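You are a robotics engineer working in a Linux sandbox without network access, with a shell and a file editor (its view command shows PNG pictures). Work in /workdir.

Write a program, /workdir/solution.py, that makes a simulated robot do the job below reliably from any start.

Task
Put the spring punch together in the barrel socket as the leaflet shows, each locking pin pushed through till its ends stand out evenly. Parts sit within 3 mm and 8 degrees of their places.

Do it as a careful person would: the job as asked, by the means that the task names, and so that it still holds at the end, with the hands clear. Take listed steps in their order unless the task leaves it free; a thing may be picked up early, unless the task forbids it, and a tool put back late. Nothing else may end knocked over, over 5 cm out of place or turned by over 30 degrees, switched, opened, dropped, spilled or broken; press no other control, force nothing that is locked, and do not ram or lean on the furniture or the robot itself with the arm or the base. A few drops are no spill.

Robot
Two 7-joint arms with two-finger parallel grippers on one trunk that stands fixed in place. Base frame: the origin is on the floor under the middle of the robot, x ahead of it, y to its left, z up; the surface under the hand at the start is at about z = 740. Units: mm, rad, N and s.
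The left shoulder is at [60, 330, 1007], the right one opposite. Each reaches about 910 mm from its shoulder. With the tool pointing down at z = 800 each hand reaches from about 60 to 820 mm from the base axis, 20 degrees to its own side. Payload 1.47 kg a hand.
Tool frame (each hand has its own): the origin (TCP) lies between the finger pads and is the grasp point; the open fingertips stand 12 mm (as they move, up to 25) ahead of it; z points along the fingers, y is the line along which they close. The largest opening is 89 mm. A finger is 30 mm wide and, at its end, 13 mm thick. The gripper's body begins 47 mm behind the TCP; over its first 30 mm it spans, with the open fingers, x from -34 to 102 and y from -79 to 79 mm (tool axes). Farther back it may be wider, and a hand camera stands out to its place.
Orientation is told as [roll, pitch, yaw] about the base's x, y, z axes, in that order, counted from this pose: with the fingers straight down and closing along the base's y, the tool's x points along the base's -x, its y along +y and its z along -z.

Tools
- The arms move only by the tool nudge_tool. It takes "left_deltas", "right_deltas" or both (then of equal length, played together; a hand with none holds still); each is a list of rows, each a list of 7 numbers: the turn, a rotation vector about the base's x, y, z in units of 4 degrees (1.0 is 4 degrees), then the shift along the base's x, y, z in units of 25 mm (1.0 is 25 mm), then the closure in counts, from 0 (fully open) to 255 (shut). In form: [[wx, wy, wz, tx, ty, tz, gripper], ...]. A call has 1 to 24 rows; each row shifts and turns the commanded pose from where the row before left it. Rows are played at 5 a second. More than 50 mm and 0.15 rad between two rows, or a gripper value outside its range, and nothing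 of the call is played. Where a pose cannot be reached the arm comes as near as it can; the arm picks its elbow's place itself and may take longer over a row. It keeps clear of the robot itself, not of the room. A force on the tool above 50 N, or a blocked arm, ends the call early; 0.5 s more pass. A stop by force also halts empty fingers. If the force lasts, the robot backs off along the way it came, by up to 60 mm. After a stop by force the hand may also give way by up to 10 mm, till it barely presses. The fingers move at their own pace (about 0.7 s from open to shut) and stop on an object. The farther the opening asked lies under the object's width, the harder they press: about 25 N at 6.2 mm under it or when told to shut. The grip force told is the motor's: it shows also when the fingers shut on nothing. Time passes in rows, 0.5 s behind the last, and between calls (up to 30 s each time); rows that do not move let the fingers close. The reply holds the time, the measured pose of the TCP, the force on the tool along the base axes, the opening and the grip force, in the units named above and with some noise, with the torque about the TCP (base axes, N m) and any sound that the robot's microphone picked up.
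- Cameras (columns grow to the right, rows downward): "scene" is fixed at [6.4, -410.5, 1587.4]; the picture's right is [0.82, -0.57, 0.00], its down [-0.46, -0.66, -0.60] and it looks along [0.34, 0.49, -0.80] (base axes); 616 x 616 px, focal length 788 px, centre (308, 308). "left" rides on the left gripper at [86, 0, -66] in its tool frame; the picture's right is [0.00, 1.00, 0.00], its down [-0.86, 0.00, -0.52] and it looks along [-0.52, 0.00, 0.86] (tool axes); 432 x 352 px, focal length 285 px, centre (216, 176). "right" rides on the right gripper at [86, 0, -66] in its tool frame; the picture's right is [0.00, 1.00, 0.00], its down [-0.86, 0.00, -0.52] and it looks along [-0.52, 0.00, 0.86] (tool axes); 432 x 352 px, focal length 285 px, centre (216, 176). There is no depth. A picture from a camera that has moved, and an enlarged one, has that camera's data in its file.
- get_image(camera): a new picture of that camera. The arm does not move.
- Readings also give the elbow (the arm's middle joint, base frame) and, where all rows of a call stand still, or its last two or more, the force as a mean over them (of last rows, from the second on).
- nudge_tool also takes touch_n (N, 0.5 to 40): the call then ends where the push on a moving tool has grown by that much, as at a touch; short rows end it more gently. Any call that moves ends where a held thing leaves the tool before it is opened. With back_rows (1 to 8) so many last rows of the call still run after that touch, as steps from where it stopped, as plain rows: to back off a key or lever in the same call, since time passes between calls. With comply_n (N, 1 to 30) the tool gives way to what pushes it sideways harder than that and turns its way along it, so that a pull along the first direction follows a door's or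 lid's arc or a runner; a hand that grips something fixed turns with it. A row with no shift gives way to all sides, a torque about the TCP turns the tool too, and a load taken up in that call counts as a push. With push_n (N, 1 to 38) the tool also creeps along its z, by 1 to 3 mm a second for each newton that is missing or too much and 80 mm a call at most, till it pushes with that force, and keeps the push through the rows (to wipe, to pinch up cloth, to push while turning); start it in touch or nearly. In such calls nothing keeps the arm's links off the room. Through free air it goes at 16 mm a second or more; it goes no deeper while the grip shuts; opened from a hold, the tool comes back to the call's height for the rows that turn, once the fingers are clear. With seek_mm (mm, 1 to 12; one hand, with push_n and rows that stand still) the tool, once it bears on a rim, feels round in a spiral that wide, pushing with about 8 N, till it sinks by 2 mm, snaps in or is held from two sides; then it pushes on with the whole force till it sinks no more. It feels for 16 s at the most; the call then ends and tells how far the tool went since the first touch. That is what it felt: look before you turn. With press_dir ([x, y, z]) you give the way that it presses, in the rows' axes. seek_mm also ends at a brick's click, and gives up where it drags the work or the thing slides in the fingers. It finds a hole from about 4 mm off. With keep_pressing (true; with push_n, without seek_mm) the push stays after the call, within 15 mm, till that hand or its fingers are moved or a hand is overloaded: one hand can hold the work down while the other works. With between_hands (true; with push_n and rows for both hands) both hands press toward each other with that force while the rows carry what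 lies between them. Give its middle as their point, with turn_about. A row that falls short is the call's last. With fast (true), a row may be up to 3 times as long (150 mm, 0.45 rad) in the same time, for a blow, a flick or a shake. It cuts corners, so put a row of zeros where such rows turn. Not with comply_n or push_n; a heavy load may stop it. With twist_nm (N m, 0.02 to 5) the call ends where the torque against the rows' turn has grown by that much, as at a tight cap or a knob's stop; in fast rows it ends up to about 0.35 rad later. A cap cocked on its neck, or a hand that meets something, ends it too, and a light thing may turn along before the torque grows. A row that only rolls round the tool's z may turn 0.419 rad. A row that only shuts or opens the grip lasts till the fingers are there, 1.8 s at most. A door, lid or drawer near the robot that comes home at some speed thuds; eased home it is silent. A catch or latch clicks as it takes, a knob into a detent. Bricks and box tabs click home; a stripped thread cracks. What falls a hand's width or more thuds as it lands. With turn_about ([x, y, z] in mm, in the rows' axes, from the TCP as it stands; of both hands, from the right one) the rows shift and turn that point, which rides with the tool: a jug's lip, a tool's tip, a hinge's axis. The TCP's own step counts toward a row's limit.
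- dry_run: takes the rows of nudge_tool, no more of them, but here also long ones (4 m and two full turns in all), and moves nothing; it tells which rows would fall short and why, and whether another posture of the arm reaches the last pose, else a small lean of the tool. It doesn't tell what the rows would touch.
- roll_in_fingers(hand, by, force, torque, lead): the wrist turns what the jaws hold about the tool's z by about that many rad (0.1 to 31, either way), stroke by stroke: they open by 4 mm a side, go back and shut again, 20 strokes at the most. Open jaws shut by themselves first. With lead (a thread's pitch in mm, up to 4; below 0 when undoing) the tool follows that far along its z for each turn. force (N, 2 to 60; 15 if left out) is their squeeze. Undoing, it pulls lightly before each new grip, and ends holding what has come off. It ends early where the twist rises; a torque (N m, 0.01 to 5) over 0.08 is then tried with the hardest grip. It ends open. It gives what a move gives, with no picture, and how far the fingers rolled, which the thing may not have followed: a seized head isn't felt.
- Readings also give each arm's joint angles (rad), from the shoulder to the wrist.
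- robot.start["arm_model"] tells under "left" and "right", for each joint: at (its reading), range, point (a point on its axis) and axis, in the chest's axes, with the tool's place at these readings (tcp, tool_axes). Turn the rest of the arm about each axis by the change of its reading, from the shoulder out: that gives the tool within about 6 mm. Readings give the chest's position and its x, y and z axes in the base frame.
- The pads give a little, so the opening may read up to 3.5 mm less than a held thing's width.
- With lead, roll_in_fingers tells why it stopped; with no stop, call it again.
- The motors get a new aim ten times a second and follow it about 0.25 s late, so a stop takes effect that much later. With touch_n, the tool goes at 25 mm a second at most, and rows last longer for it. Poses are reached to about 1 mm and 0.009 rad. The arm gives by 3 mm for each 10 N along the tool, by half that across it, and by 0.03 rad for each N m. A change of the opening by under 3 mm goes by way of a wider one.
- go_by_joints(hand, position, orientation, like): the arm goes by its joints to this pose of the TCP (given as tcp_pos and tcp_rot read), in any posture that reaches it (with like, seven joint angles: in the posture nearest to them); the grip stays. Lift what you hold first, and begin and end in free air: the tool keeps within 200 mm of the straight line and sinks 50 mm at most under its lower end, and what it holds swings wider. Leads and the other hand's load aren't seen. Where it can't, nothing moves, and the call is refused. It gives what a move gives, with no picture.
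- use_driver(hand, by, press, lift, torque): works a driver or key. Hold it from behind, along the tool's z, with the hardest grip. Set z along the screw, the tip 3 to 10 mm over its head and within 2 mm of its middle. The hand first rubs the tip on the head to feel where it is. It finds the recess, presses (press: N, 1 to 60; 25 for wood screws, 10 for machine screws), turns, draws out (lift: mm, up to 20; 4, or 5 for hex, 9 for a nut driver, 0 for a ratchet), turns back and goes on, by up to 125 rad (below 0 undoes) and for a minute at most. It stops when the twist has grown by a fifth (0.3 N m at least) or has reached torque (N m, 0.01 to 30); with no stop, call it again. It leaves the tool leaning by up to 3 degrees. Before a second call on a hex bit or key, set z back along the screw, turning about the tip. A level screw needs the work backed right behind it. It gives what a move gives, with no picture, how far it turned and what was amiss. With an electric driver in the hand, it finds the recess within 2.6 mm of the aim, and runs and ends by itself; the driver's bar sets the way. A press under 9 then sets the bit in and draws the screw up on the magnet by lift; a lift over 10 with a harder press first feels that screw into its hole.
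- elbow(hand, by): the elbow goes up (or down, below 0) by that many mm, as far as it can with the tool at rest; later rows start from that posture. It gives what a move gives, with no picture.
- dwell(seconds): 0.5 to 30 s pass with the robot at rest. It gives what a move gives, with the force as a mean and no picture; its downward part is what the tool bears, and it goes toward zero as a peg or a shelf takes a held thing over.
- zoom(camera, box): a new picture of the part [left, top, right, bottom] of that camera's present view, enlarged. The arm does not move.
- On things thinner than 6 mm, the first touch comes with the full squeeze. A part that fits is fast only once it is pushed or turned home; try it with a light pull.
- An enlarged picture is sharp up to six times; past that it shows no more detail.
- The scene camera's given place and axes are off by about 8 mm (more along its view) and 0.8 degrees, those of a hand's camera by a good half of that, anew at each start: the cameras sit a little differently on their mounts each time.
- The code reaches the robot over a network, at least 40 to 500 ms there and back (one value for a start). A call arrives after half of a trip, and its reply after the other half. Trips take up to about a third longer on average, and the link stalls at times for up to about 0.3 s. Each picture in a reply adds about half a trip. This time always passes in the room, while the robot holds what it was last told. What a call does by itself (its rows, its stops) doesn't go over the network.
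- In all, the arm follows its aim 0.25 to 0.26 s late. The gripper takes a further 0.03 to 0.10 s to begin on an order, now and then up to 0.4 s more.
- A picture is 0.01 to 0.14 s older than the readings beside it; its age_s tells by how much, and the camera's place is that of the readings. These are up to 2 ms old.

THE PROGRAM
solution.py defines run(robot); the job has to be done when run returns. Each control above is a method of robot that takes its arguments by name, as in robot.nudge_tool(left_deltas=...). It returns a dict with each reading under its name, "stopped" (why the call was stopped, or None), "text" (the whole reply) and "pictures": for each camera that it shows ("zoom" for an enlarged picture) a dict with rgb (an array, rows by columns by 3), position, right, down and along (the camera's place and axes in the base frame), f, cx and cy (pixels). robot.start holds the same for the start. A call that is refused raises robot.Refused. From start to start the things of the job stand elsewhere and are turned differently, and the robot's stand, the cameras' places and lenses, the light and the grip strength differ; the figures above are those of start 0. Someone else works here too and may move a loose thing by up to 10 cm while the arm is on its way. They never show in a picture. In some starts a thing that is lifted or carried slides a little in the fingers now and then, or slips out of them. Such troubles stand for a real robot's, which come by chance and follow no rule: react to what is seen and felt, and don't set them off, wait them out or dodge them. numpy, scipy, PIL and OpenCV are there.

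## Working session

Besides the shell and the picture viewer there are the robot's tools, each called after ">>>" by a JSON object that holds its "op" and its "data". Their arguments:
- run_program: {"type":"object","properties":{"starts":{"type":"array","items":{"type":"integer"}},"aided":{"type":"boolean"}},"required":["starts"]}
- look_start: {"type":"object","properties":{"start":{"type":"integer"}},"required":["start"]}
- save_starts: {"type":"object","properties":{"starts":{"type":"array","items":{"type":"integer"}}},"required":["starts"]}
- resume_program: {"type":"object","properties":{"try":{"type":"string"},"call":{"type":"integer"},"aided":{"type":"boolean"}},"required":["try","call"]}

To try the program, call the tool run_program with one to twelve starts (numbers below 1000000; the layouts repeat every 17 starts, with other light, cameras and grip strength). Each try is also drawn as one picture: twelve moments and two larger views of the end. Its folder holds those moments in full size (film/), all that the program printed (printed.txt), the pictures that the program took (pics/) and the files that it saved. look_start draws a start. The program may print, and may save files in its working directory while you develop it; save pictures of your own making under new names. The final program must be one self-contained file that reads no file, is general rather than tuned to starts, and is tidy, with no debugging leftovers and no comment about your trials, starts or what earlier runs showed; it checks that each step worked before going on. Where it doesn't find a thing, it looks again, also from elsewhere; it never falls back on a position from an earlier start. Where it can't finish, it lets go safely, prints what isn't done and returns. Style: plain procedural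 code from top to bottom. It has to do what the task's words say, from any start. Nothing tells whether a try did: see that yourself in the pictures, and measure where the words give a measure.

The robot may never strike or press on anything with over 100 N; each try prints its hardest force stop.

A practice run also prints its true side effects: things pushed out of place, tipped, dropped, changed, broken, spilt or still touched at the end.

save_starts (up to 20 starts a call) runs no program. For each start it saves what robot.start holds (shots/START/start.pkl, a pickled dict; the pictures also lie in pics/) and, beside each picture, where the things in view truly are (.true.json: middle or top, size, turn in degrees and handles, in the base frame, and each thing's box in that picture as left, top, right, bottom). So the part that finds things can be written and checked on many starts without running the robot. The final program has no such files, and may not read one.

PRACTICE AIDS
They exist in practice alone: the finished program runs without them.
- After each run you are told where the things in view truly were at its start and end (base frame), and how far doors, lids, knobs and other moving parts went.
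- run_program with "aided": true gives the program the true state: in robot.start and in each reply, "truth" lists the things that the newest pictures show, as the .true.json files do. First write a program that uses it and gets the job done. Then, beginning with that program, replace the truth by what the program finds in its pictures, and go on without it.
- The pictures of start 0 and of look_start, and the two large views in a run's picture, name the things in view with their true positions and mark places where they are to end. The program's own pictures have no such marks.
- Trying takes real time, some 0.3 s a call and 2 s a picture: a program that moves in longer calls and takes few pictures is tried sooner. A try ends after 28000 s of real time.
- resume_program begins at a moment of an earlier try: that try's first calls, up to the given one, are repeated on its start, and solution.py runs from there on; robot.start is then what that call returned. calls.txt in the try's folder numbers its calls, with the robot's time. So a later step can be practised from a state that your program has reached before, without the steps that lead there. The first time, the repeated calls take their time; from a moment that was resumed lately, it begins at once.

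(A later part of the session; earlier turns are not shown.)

```bash
cd /workdir && cat dev/show.py dev/mont.py dev/lay.py dev/vis0.py dev/cal1.py; ls runs; ls runs/017_start0 | head -100; ls shots | tr '\n' ' '
```

```text
"""show.py out cols scale gamma pkl..."""
import sys,pickle,cv2,numpy as np
from PIL import Image, ImageDraw
out=sys.argv[1]; cols=int(sys.argv[2]); sc=float(sys.argv[3]); g=float(sys.argv[4]); fs=sys.argv[5:]
ims=[]
for f in fs:
    d=pickle.load(open(f,'rb')); im=d['rgb'] if d['rgb'].ndim==3 else cv2.imdecode(d['rgb'],1)
    im=((im/255.)**g*255).astype(np.uint8)
    i=Image.fromarray(im); i=i.resize((int(i.width*sc),int(i.height*sc)),Image.LANCZOS)
    ImageDraw.Draw(i).text((3,3),f.split('/')[-2][4:]+' '+f.split('/')[-1][:-4],fill=(255,255,0)); ims.append(i)
w=max(i.width for i in ims); h=max(i.height for i in ims)
W=Image.new('RGB',(w*cols,h*((len(ims)+cols-1)//cols)))
for k,i in enumerate(ims): W.paste(i,((k%cols)*w,(k//cols)*h))
W.save(out); print(W.size)
import sys
from PIL import Image, ImageDraw
out=sys.argv[1]; cols=int(sys.argv[2]); sc=float(sys.argv[3]); fs=sys.argv[4:]
ims=[Image.open(f).convert('RGB') for f in fs]
ims=[i.resize((int(i.width*sc),int(i.height*sc)),Image.LANCZOS) for i in ims]
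w=max(i.width for i in ims); h=max(i.height for i in ims)
W=Image.new('RGB',(w*cols,h*((len(ims)+cols-1)//cols)))
for k,(i,f) in enumerate(zip(ims,fs)):
    ImageDraw.Draw(i).text((3,3),f.split('/')[-1],fill=(255,255,0))
    W.paste(i,((k%cols)*w,(k//cols)*h))
W.save(out); print(W.size)
import json,glob,sys
def things(n):
    T={}
    for f in glob.glob(f'shots/{n}/pics/*.true.json'):
        for t in json.load(open(f))['things']:
            T[(t['name'],tuple(t['centre']))]=t
    return list(T.values())
if __name__=='__main__':
  for n in range(17):
    s=f'{n}: '
    for t in sorted(things(n),key=lambda t:t['name']):
        if t['name'] in('scrap tray',) or abs(t['centre'][1])>480: continue
        c=t['centre']; s+=f"{t['name'].split()[0][:4]}{t['name'].split()[-1][:3]}({c[0]:.0f},{c[1]:.0f},{c[2]:.0f}|{t['yaw']:.0f}{'/'+str(t['tilt']) if t['tilt'] and 'pin' not in t['name'] else ''}) "
    print(s)
import numpy as np, pickle, cv2
from scipy.optimize import least_squares
from scipy.ndimage import map_coordinates, gaussian_filter1d
from base import *
def mkcam(p,tcp,m):
    t,R=tcp
    Rc=(R@Rot.from_rotvec(m[3:6]).as_matrix()@CAM_R.T).T
    return dict(p=t+R@(CAM_P+m[:3]),R=Rc,f=p['f']*(1+(m[6] if len(m)>6 else 0)),cx=p['cx'],cy=p['cy'])
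def proj(c,X):
    q=(np.asarray(X)-c['p'])@c['R'].T
    return q[...,:2]/q[...,2:]*c['f']+[c['cx'],c['cy']]
def ray(c,uv):
    uv=np.asarray(uv,float)
    d=np.concatenate([(uv-[c['cx'],c['cy']])/c['f'],np.ones(uv.shape[:-1]+(1,))],-1)@c['R']
    return d/np.linalg.norm(d,axis=-1,keepdims=True)
def onz(c,uv,z):
    d=ray(c,uv); return c['p']+d*((z-c['p'][2])/d[...,2:])
def steps(img,uv,n,w,sig=1.0):
    """img rises along n; returns offset & strength"""
    s=np.arange(-w-3,w+3.01,0.5)
    t=np.stack([-n[:,1],n[:,0]],1)
    pr=0
    for k in(-1.5,0,1.5):
        P=uv[:,None]+s[None,:,None]*n[:,None]+k*t[:,None]-0.5
        pr=pr+map_coordinates(img,[P[...,1],P[...,0]],order=1,mode='nearest')/3
    g=gaussian_filter1d(pr,sig*2,axis=1,order=1)*2
    i=np.argmax(g[:,6:-6],1)+6; k=np.arange(len(i))
    a,b,c=g[k,i-1],g[k,i],g[k,i+1]
    o=s[i]+0.5*np.clip(0.5*(a-c)/np.minimum(a-2*b+c,-1e-9),-1,1)
    H,W=img.shape
    ok=(uv[:,0]>4)&(uv[:,0]<W-4)&(uv[:,1]>4)&(uv[:,1]<H-4)
    return o,b*ok
def gn(res,x,x0,sd,scale=0.5,iters=6):
    """robust Gauss-Newton with a prior x0 +- sd"""
    x=np.array(x,float); sd=np.asarray(sd,float); free=np.flatnonzero(sd>0)
    for _ in range(iters):
        r=res(x); J=np.zeros((len(r),len(free)))
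        for k,j in enumerate(free):
            y=x.copy(); y[j]+=sd[j]*1e-3; J[:,k]=(res(y)-r)*1e3
        w=1/(1+(r/scale)**2)**0.75/scale**2
        H=J.T@(J*w[:,None])+np.eye(len(free))
        x[free]-=np.linalg.solve(H,J.T@(w*r)+((x-x0)[free]/sd[free]))*sd[free]
    return x
from vis0 import *
import sys
d=sys.argv[1]
V=[pickle.load(open(f'{d}/cal{i}.pkl','rb')) for i in range(10)]
# params: mount7, socket x,y,yaw, ztable, plate a,b,h, block a,b,H, hole
x0=np.array([0,0,0,0,0,0,0, 319,-10,0,740, 30,58,8, 23,25,30, 13.5])
def rect(a,b,z,cam,zlow,x,n=14,inner=False):
    C=np.array([x[7],x[8],x[10]]); Rz=rz(x[9]); P=[];N=[]
    for ax,sg in((0,1),(0,-1),(1,1),(1,-1)):
        nn=np.zeros(3); nn[ax]=sg; tt=np.zeros(3); tt[1-ax]=1
        h=(a,b)[ax]; l=(a,b)[1-ax]
        face=((cam['p']-C)@(Rz@nn))>h
        u=np.linspace(-.85,.85,n)[:,None]
        P.append(C+(nn*h+tt*l*u+[0,0,zlow if (face and zlow is not None) else z])@Rz.T); N.append(np.tile([Rz@nn,Rz@tt],(n,1,1)))
    return np.vstack(P),np.vstack(N)
def model(x,cam):
    return [rect(x[11],x[12],x[13],cam,0,x),rect(x[14],x[15],x[16],cam,x[13],x),rect(x[17],x[17],x[16],cam,None,x)]
x=x0.copy()
for it,w in enumerate((14,8,6,6)):
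    obs=[]
    for v in V:
        cam=mkcam(v,v['tcp'],x[:7]); I=v['rgb'].astype(float)
        feats=[I[...,0]-I[...,1],I[...,1]-I[...,0],I.mean(2)]
        o=[]
        for (P,N),F,thr in zip(model(x,cam),feats,(6,3,2)):
            uv=proj(cam,P); t=proj(cam,P+N[:,1])-uv; t/=np.linalg.norm(t,axis=1)[:,None]
            n=np.stack([-t[:,1],t[:,0]],1); n*=np.sign(((proj(cam,P+N[:,0])-uv)*n).sum(1))[:,None]
            off,st=steps(F,uv,n,w)
            o.append((uv+n*off[:,None],n,st>thr))
        obs.append((cam,o))
    def res(y,split=False):
        R=[]
        for v,(c0,o) in zip(V,obs):
            cam=mkcam(v,v['tcp'],y[:7])
            R.append(np.concatenate([((proj(cam,P)-q)*n).sum(1)[ok] for (P,N),(q,n,ok) in zip(model(y,c0),o)][:2]))
        if split: return R
        return np.concatenate(R)
    x=gn(res,x,x0,[4,4,4,.01,.01,.01,0,5,5,.05,3,3,3,3,3,3,3,0],scale=w/6)
    print(x[:3],x[3:7]*1000,x[7:],[round(float(np.median(np.abs(r))),2) for r in res(x,True)])
W=[]
for v,(c0,o) in zip(V,obs):
    cam=mkcam(v,v['tcp'],x[:7]); im=cv2.resize(v['rgb'],None,fx=2,fy=2)
    for (P,N),(q,n,ok) in zip(model(x,cam),o):
        for a in proj(cam,P): cv2.circle(im,(int(a[0]*2),int(a[1]*2)),1,(255,0,0),-1)
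    W.append(im)
Image.fromarray(np.vstack([np.hstack(W[0:2]),np.hstack(W[4:6])])).save('/tmp/a.png')
for v,(c0,o) in zip(V,obs):
    cam=mkcam(v,v['tcp'],x[:7]); A=[];B=[]
    for (P,N),(q,n,ok) in list(zip(model(x,c0),o))[:2]:
        uv=proj(cam,P); m=uv-uv.mean(0)
        A.append(np.c_[n,(n[:,1]*m[:,0]-n[:,0]*m[:,1])/100,(n*m).sum(1)/100][ok]); B.append(((q-uv)*n).sum(1)[ok])
    A=np.vstack(A);B=np.concatenate(B); w=np.ones(len(B))
    for _ in range(10):
        s=np.linalg.lstsq(A*w[:,None],B*w,rcond=None)[0]; r=B-A@s; w=1/np.sqrt(1+(r/.3)**2)
    mm=np.linalg.norm(cam['p']-[317,-10,750])/cam['f']
    print('shift mm',s[:2]*mm,'rot mrad, scale ppt',s[2:]*10,'res',np.median(abs(r)).round(2),v['reading']['right_joint angles'])
002_start1
003_start2
005_start0
006_start0
007_start0
008_start0
009_start0
010_start0
011_start0
012_start0
013_start0
013_start1
013_start5
014_start0
015_start2
016_start0
017_start0
017_start1
017_start2
017_start3
017_start5
017_start6
calls.txt
film
film.png
pics
printed.txt
solution.py
v001_survey.pkl
v002_tile.pkl
v003_tile.pkl
v004_tile.pkl
v005_survey.pkl
v006_tile.pkl
v007_tile.pkl
v008_tile.pkl
v009_survey.pkl
v010_tile.pkl
v011_tile.pkl
v012_tile.pkl
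v013_survey.pkl
v014_tile.pkl
v015_tile.pkl
v016_tile.pkl
v017_survey.pkl
v018_tile.pkl
v019_tile.pkl
v020_tile.pkl
v021_survey.pkl
v022_tile.pkl
v023_tile.pkl
v024_tile.pkl
v025_survey.pkl
v026_tile.pkl
v027_tile.pkl
v028_tile.pkl
v029_survey.pkl
v030_tile.pkl
v031_tile.pkl
v032_tile.pkl
v033_cal.pkl
v034_cal.pkl
v035_cal.pkl
v036_cal.pkl
v037_cal.pkl
v038_cal.pkl
v039_cal.pkl
v040_cal.pkl
v041_cal.pkl
v042_cal.pkl
v043_cal.pkl
v044_cal.pkl
v045_cal.pkl
v046_cal.pkl
v047_sightwide_barrel.pkl
v048_sight_barrel.pkl
v049_azimuth_barrel.pkl
v050_azimuth_barrel.pkl
v051_sightwide_barrel.pkl
v052_sight_barrel.pkl
v053_holdwide_barrel.pkl
v054_gripped_barrel.pkl
v055_holdwide_barrel.pkl
v056_hold_barrel.pkl
v057_mouth_barrel.pkl
v058_fitted_barrel.pkl
v059_sightwide_returnspring.pkl
v060_sight_returnspring.pkl
v061_sightwide_returnspring.pkl
v062_sight_returnspring.pkl
v063_holdwide_returnspring.pkl
v064_gripped_returnspring.pkl
v065_holdwide_returnspring.pkl
v066_hold_returnspring.pkl
v067_mouth_returnspring.pkl
v068_fitted_returnspring.pkl
v069_bore.pkl
v070_sightwide_plunger.pkl
v071_sight_plunger.pkl
v072_azimuth_plunger.pkl
v073_azimuth_plunger.pkl
v074_sightwide_plunger.pkl
v075_sight_plunger.pkl
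v076_holdwide_plunger.pkl
v077_gripped_plunger.pkl
v078_holdwide_plunger.pkl
v079_hold_plunger.pkl
v080_mouth_plunger.pkl
v081_fitted_plunger.pkl
v082_azimuth_plunger.pkl
v083_azimuth_plunger.pkl
v084_sightwide_pin.pkl
v085_sight_pin.pkl
v086_sightwide_pin.pkl
v087_sight_pin.pkl
v088_holdwide_pin.pkl
v089_gripped_pin.pkl
v090_holdwide_pin.pkl
v091_hold_pin.pkl
v092_hole0.pkl
v093_even0.pkl
v094_even0.pkl
0 1 10 11 12 13 14 15 16 17 18 19 2 20 21 22 23 24 25 26 27 28 3 31 34 36 4 40 5 53 57 6 7 70 74 8 9 
```

View /workdir/start0/pics/000_scene.png

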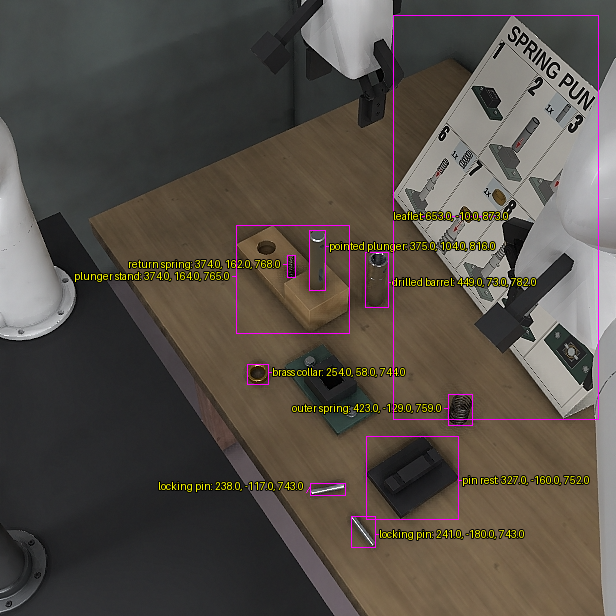

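```bash
cd /workdir && python3 dev/show.py /tmp/a.png 4 1 1 runs/017_start0/v0{01,05,09,13,17,21,25,29}_survey.pkl runs/017_start2/v0{01,05,09,13,17,21,25,29}_survey.pkl && python3 dev/lay.py
```

```text
(1728, 1408)
0: brascol(254,58,744|-128) drilbar(449,73,782|-78) leaflea(653,-10,873|-99) lockpin(241,-180,743|-90) lockpin(238,-117,743|158) outespr(423,-129,759|65) pinres(327,-160,752|-90) plunsta(374,164,765|-88) poinplu(375,104,816|-88) retuspr(374,162,768|-88) 
1: brascol(320,-193,744|68) drilbar(412,240,782|-179) leaflea(615,-118,873|-98) lockpin(385,-199,743|111) lockpin(249,-62,743|-32) outespr(346,-37,759|70) pinres(327,-260,752|-90) plunsta(282,104,765|-69) poinplu(304,48,816|-69) retuspr(283,102,768|-69) 
2: brascol(481,-128,747|143/15) drilbar(216,-134,753|-91/90) leaflea(633,-68,873|-84) lockpin(477,-115,743|112) lockpin(262,38,743|-5) outespr(426,-90,759|-4) pinres(327,-260,752|-90) plunsta(387,92,765|-127) poinplu(351,45,816|-127) retuspr(386,91,768|-127) 
3: brascol(243,43,744|90) drilbar(482,63,782|-71) leaflea(608,-210,873|-82) lockpin(277,-370,743|80) lockpin(248,-55,743|-101) outespr(375,-154,759|-125) pinres(327,-260,752|-90) plunsta(394,43,765|-82) poinplu(402,-16,816|-82) retuspr(394,41,768|-82) 
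4: brascol(229,-135,744|99) drilbar(247,-54,782|-76) leaflea(506,-61,873|-89) lockpin(280,-280,743|-154) lockpin(224,-162,743|151) outespr(461,262,759|112) pinres(327,-160,752|-90) plunsta(280,149,765|-80) poinplu(290,90,816|-80) retuspr(280,147,768|-80) 
5: brascol(295,-28,744|-14) drilbar(271,49,782|78) leaflea(654,-77,873|-103) lockpin(260,-370,743|33) lockpin(250,-91,743|-34) outespr(315,20,759|-83) pinres(327,-260,752|-90) plunsta(430,79,765|-110) poinplu(409,22,816|-110) retuspr(429,77,768|-110) 
6: brascol(226,-63,744|-71) drilbar(288,93,782|26) leaflea(558,-109,873|-86) lockpin(306,25,751|-19) lockpin(396,-78,743|44) outespr(429,160,759|-172) pinres(327,-160,752|-90) plunsta(354,216,765|-99) poinplu(346,157,816|-99) retuspr(354,214,768|-99) 
7: brascol(452,174,744|122) drilbar(226,98,782|-25) leaflea(564,-175,873|-93) lockpin(393,-68,743|-170) lockpin(389,43,743|-20) outespr(237,-114,759|-57) pinres(327,-210,752|-90) plunsta(365,166,765|-76) poinplu(380,108,816|-76) retuspr(366,164,768|-76) 
8: brascol(320,-189,744|-18) drilbar(501,97,782|-69) leaflea(611,-239,873|-82) lockpin(279,74,743|-112) lockpin(233,-101,743|-30) outespr(374,-181,759|3) pinres(327,-260,752|-90) plunsta(362,112,765|-91) poinplu(361,52,816|-91) retuspr(362,110,768|-91) 
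9: brascol(255,-8,744|26) drilbar(267,147,782|180) leaflea(615,-23,873|-91) lockpin(411,-304,743|141) lockpin(222,-155,743|140) outespr(450,36,759|124) pinres(327,-260,752|-90) plunsta(342,42,765|-91) poinplu(341,-18,816|-91) retuspr(342,40,768|-91) 
10: brascol(415,-176,744|78) drilbar(385,-91,782|10) leaflea(593,-208,873|-93) lockpin(259,49,743|6) lockpin(266,3,743|-57) outespr(245,110,759|-22) pinres(327,-260,752|-90) plunsta(377,72,765|-90) poinplu(377,12,816|-90) retuspr(377,70,768|-90) 
11: brascol(294,222,744|-145) drilbar(219,-157,782|125) leaflea(608,-41,873|-80) lockpin(370,-343,743|26) lockpin(409,-125,743|-90) outespr(283,120,759|-144) pinres(327,-260,752|-90) plunsta(404,75,765|-83) poinplu(411,16,816|-83) retuspr(404,73,768|-83) 
12: brascol(427,-161,744|-44) drilbar(447,-49,782|171) leaflea(589,86,873|-87) lockpin(425,-245,743|-1) lockpin(260,-74,743|-115) outespr(244,130,759|151) pinres(327,-160,752|-90) plunsta(391,126,765|-119) poinplu(361,73,816|-119) retuspr(390,124,768|-119) 
13: brascol(369,85,744|-155) drilbar(465,49,782|-86) leaflea(671,45,873|-77) lockpin(298,79,743|155) lockpin(301,-232,743|-163) outespr(428,-10,759|62) pinres(377,-160,752|-90) plunsta(365,227,765|-108) poinplu(347,169,816|-108) retuspr(364,225,768|-108) 
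14: brascol(620,4,744|35) drilbar(498,96,782|28) lockpin(549,165,743|-139) lockpin(683,-79,743|-5) outespr(495,44,759|-85) pinres(577,-110,752|-90) plunsta(673,179,765|-108) poinplu(654,122,816|-108) retuspr(672,177,768|-108) 
15: brascol(462,-1,744|-136) drilbar(237,61,782|130) leaflea(644,-190,873|-83) lockpin(240,-82,743|138) lockpin(423,-129,743|130) outespr(471,-113,759|146) pinres(327,-260,752|-90) plunsta(376,94,765|-99) poinplu(367,35,816|-99) retuspr(376,92,768|-99) 
16: brascol(543,321,744|-19) drilbar(387,87,782|-21) leaflea(700,34,873|-97) lockpin(461,-258,743|-126) lockpin(513,104,743|-123) outespr(524,-71,759|108) pinres(377,-160,752|-90) plunsta(397,222,765|-72) poinplu(416,164,816|-72) retuspr(398,220,768|-72) 
```

View /tmp/a.png

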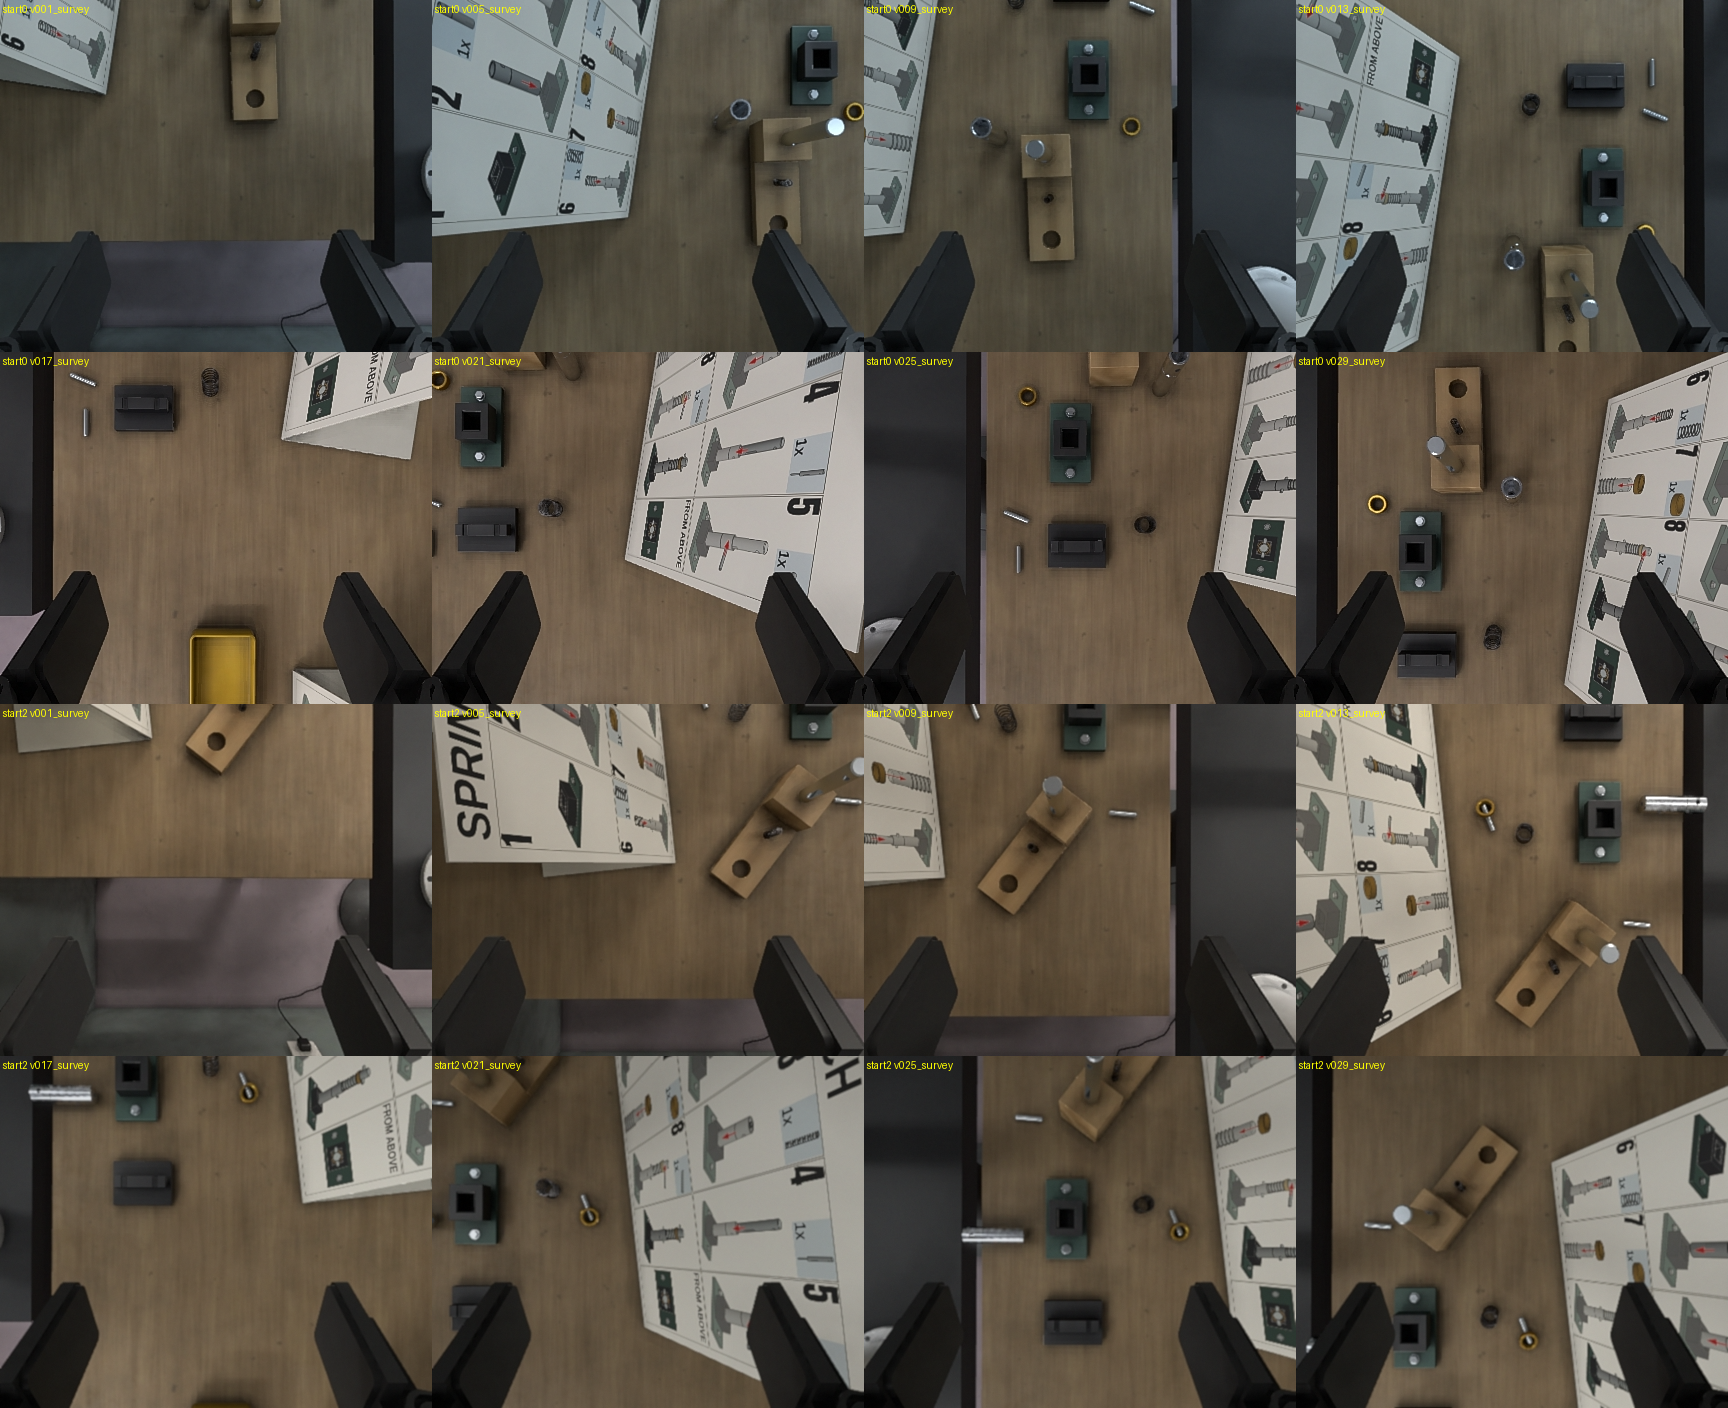

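```bash
cd /workdir && python3 dev/show.py /tmp/a.png 4 1 1 runs/017_start0/v0{10,11,12,14,15,16,30,31}_tile.pkl runs/017_start5/v0{10,11,12,14,15,16,30,31}_tile.pkl && python3 dev/show.py /tmp/b.png 5 0.8 0.8 runs/017_start{0,1,2,3,5}/v*_sight_{barrel,returnspring}.pkl
```

```text
(1728, 1408)
(1725, 1686)
```

View /tmp/a.png

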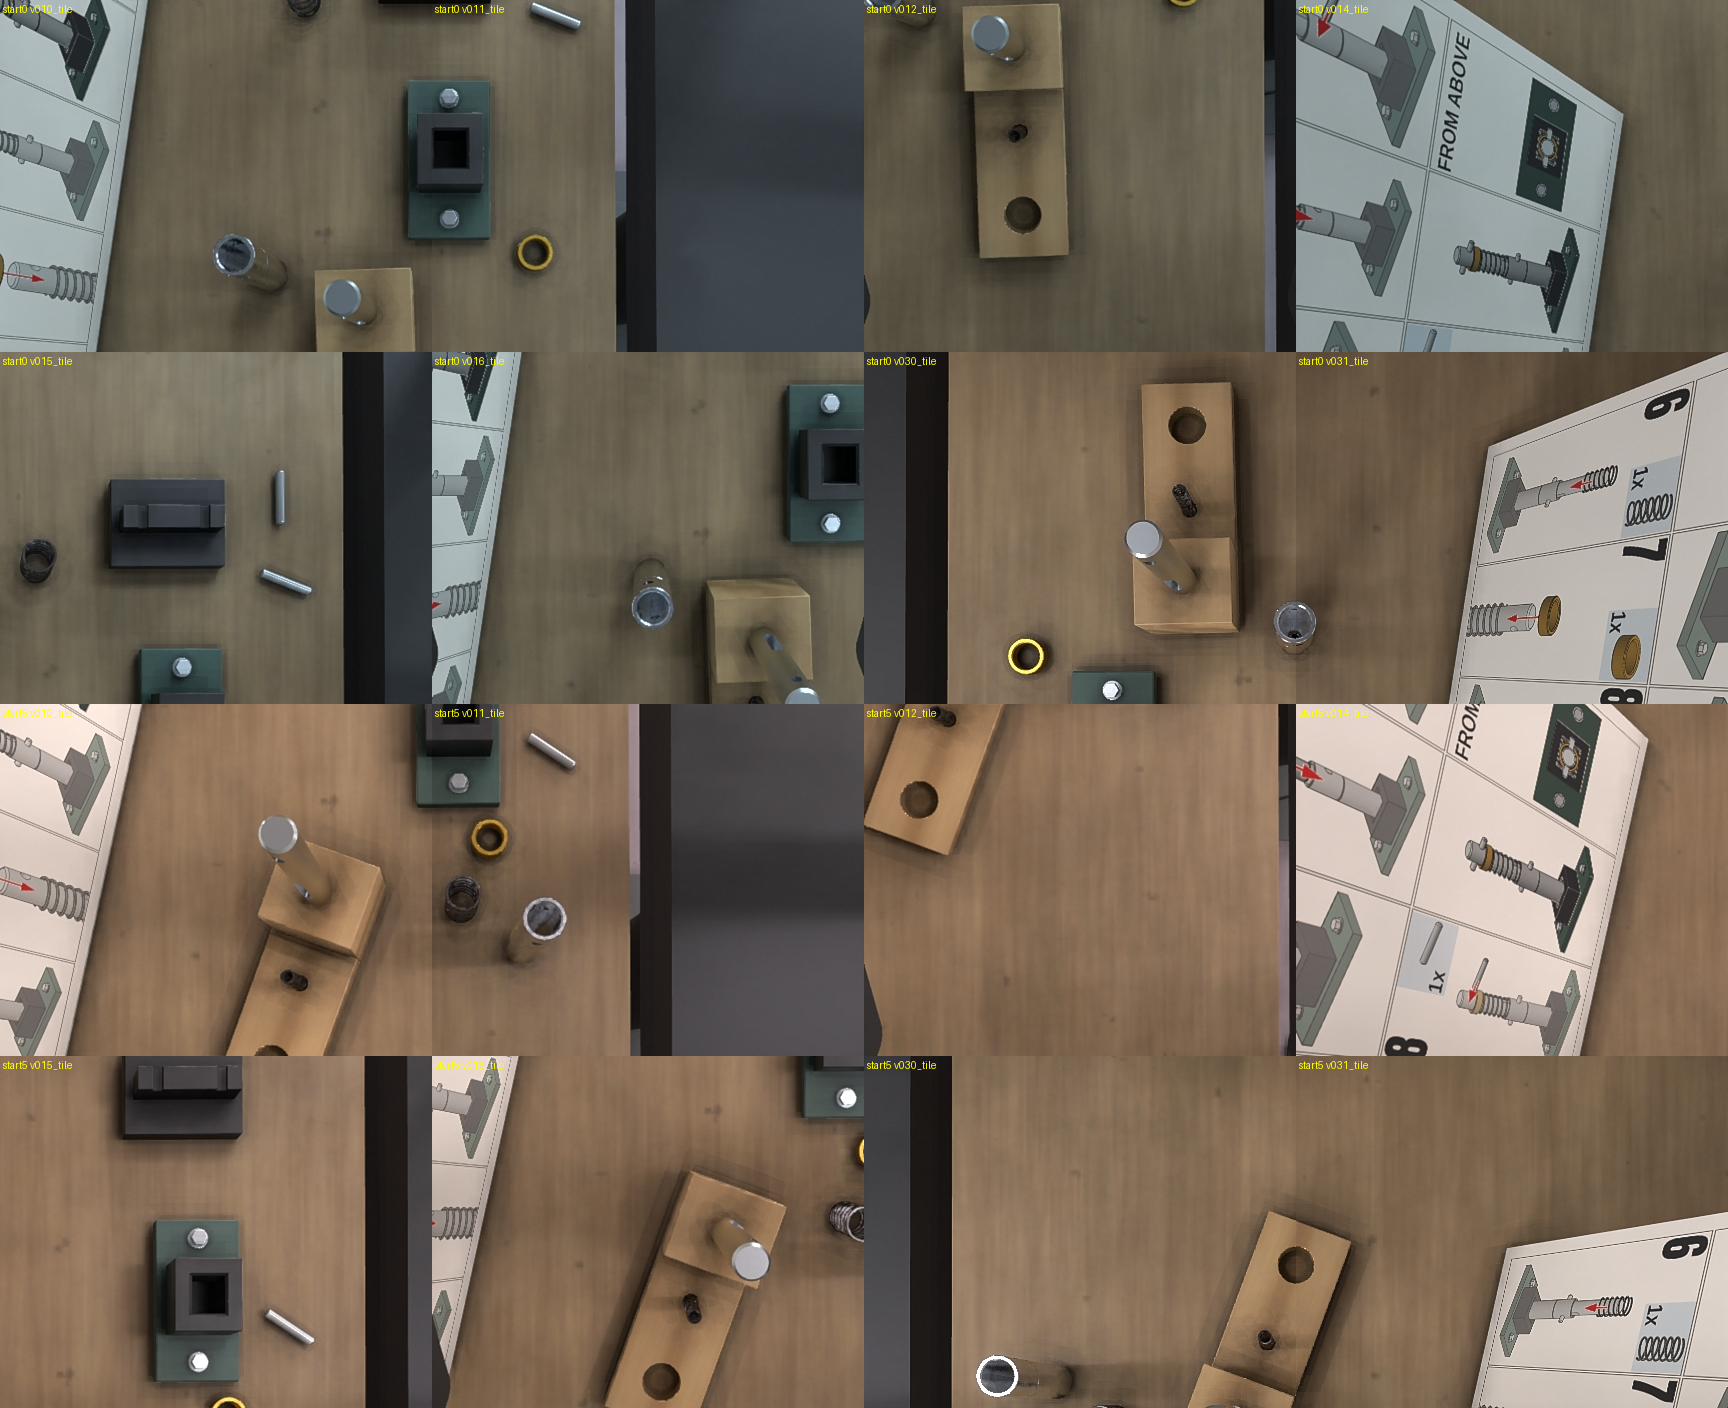

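View /tmp/b.png

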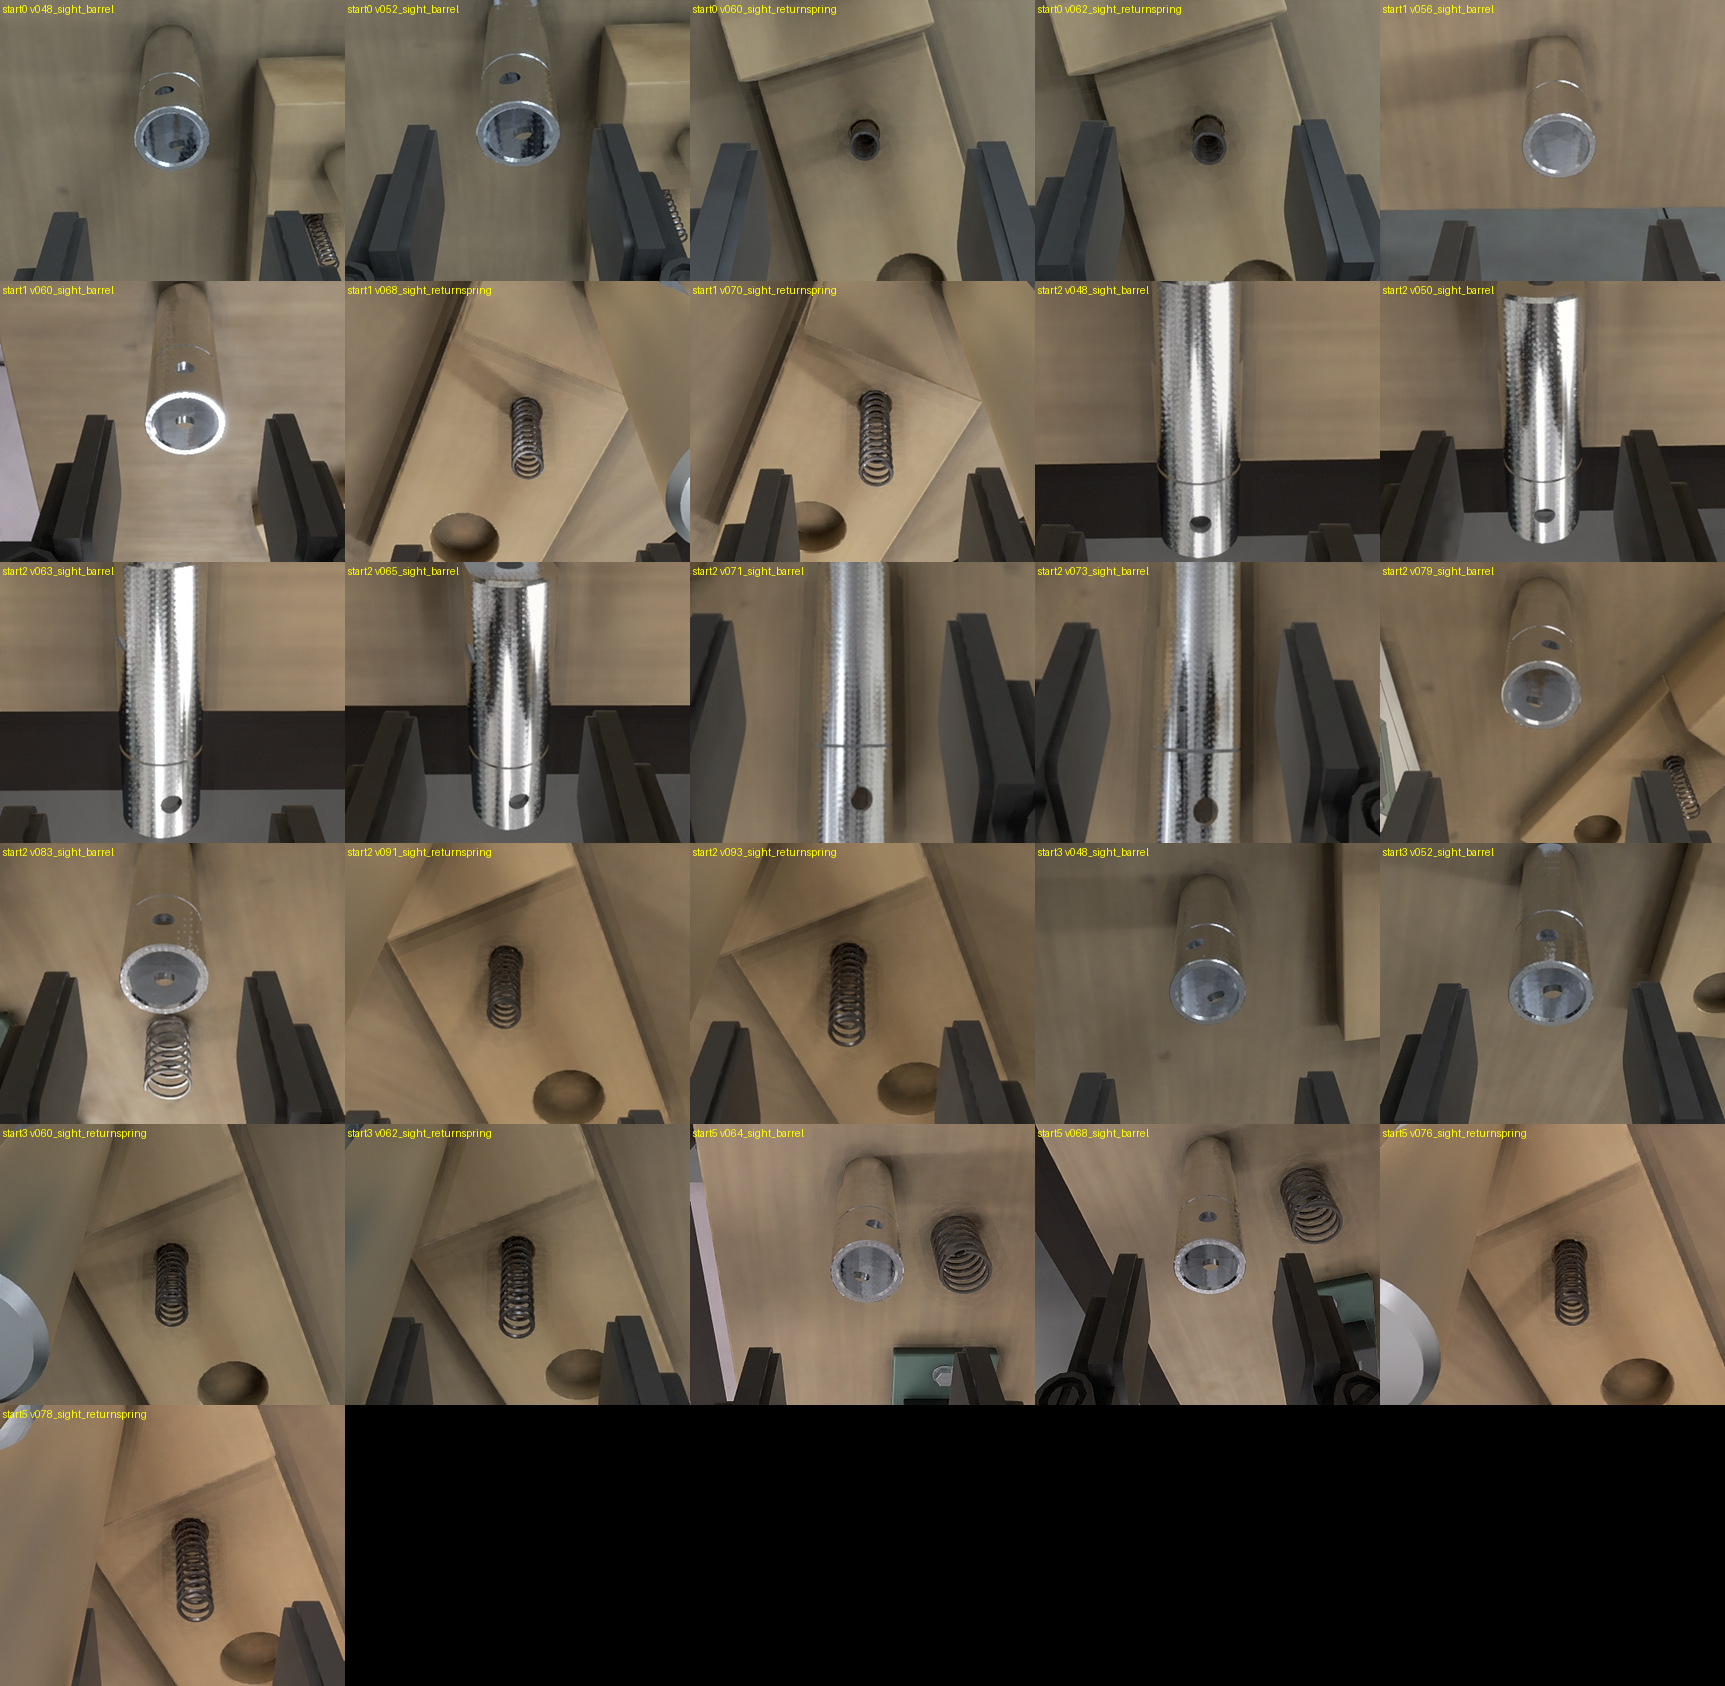

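```bash
cd /workdir && python3 dev/show.py /tmp/a.png 6 0.66 0.8 runs/017_start{0,1,2,3,5}/v*_hold_*.pkl && python3 dev/show.py /tmp/b.png 6 0.66 0.8 runs/017_start{0,1,3}/v*_{mouth_*,fitted_*,bore,hole?}.pkl
```

```text
(1710, 1624)
(1710, 1624)
```

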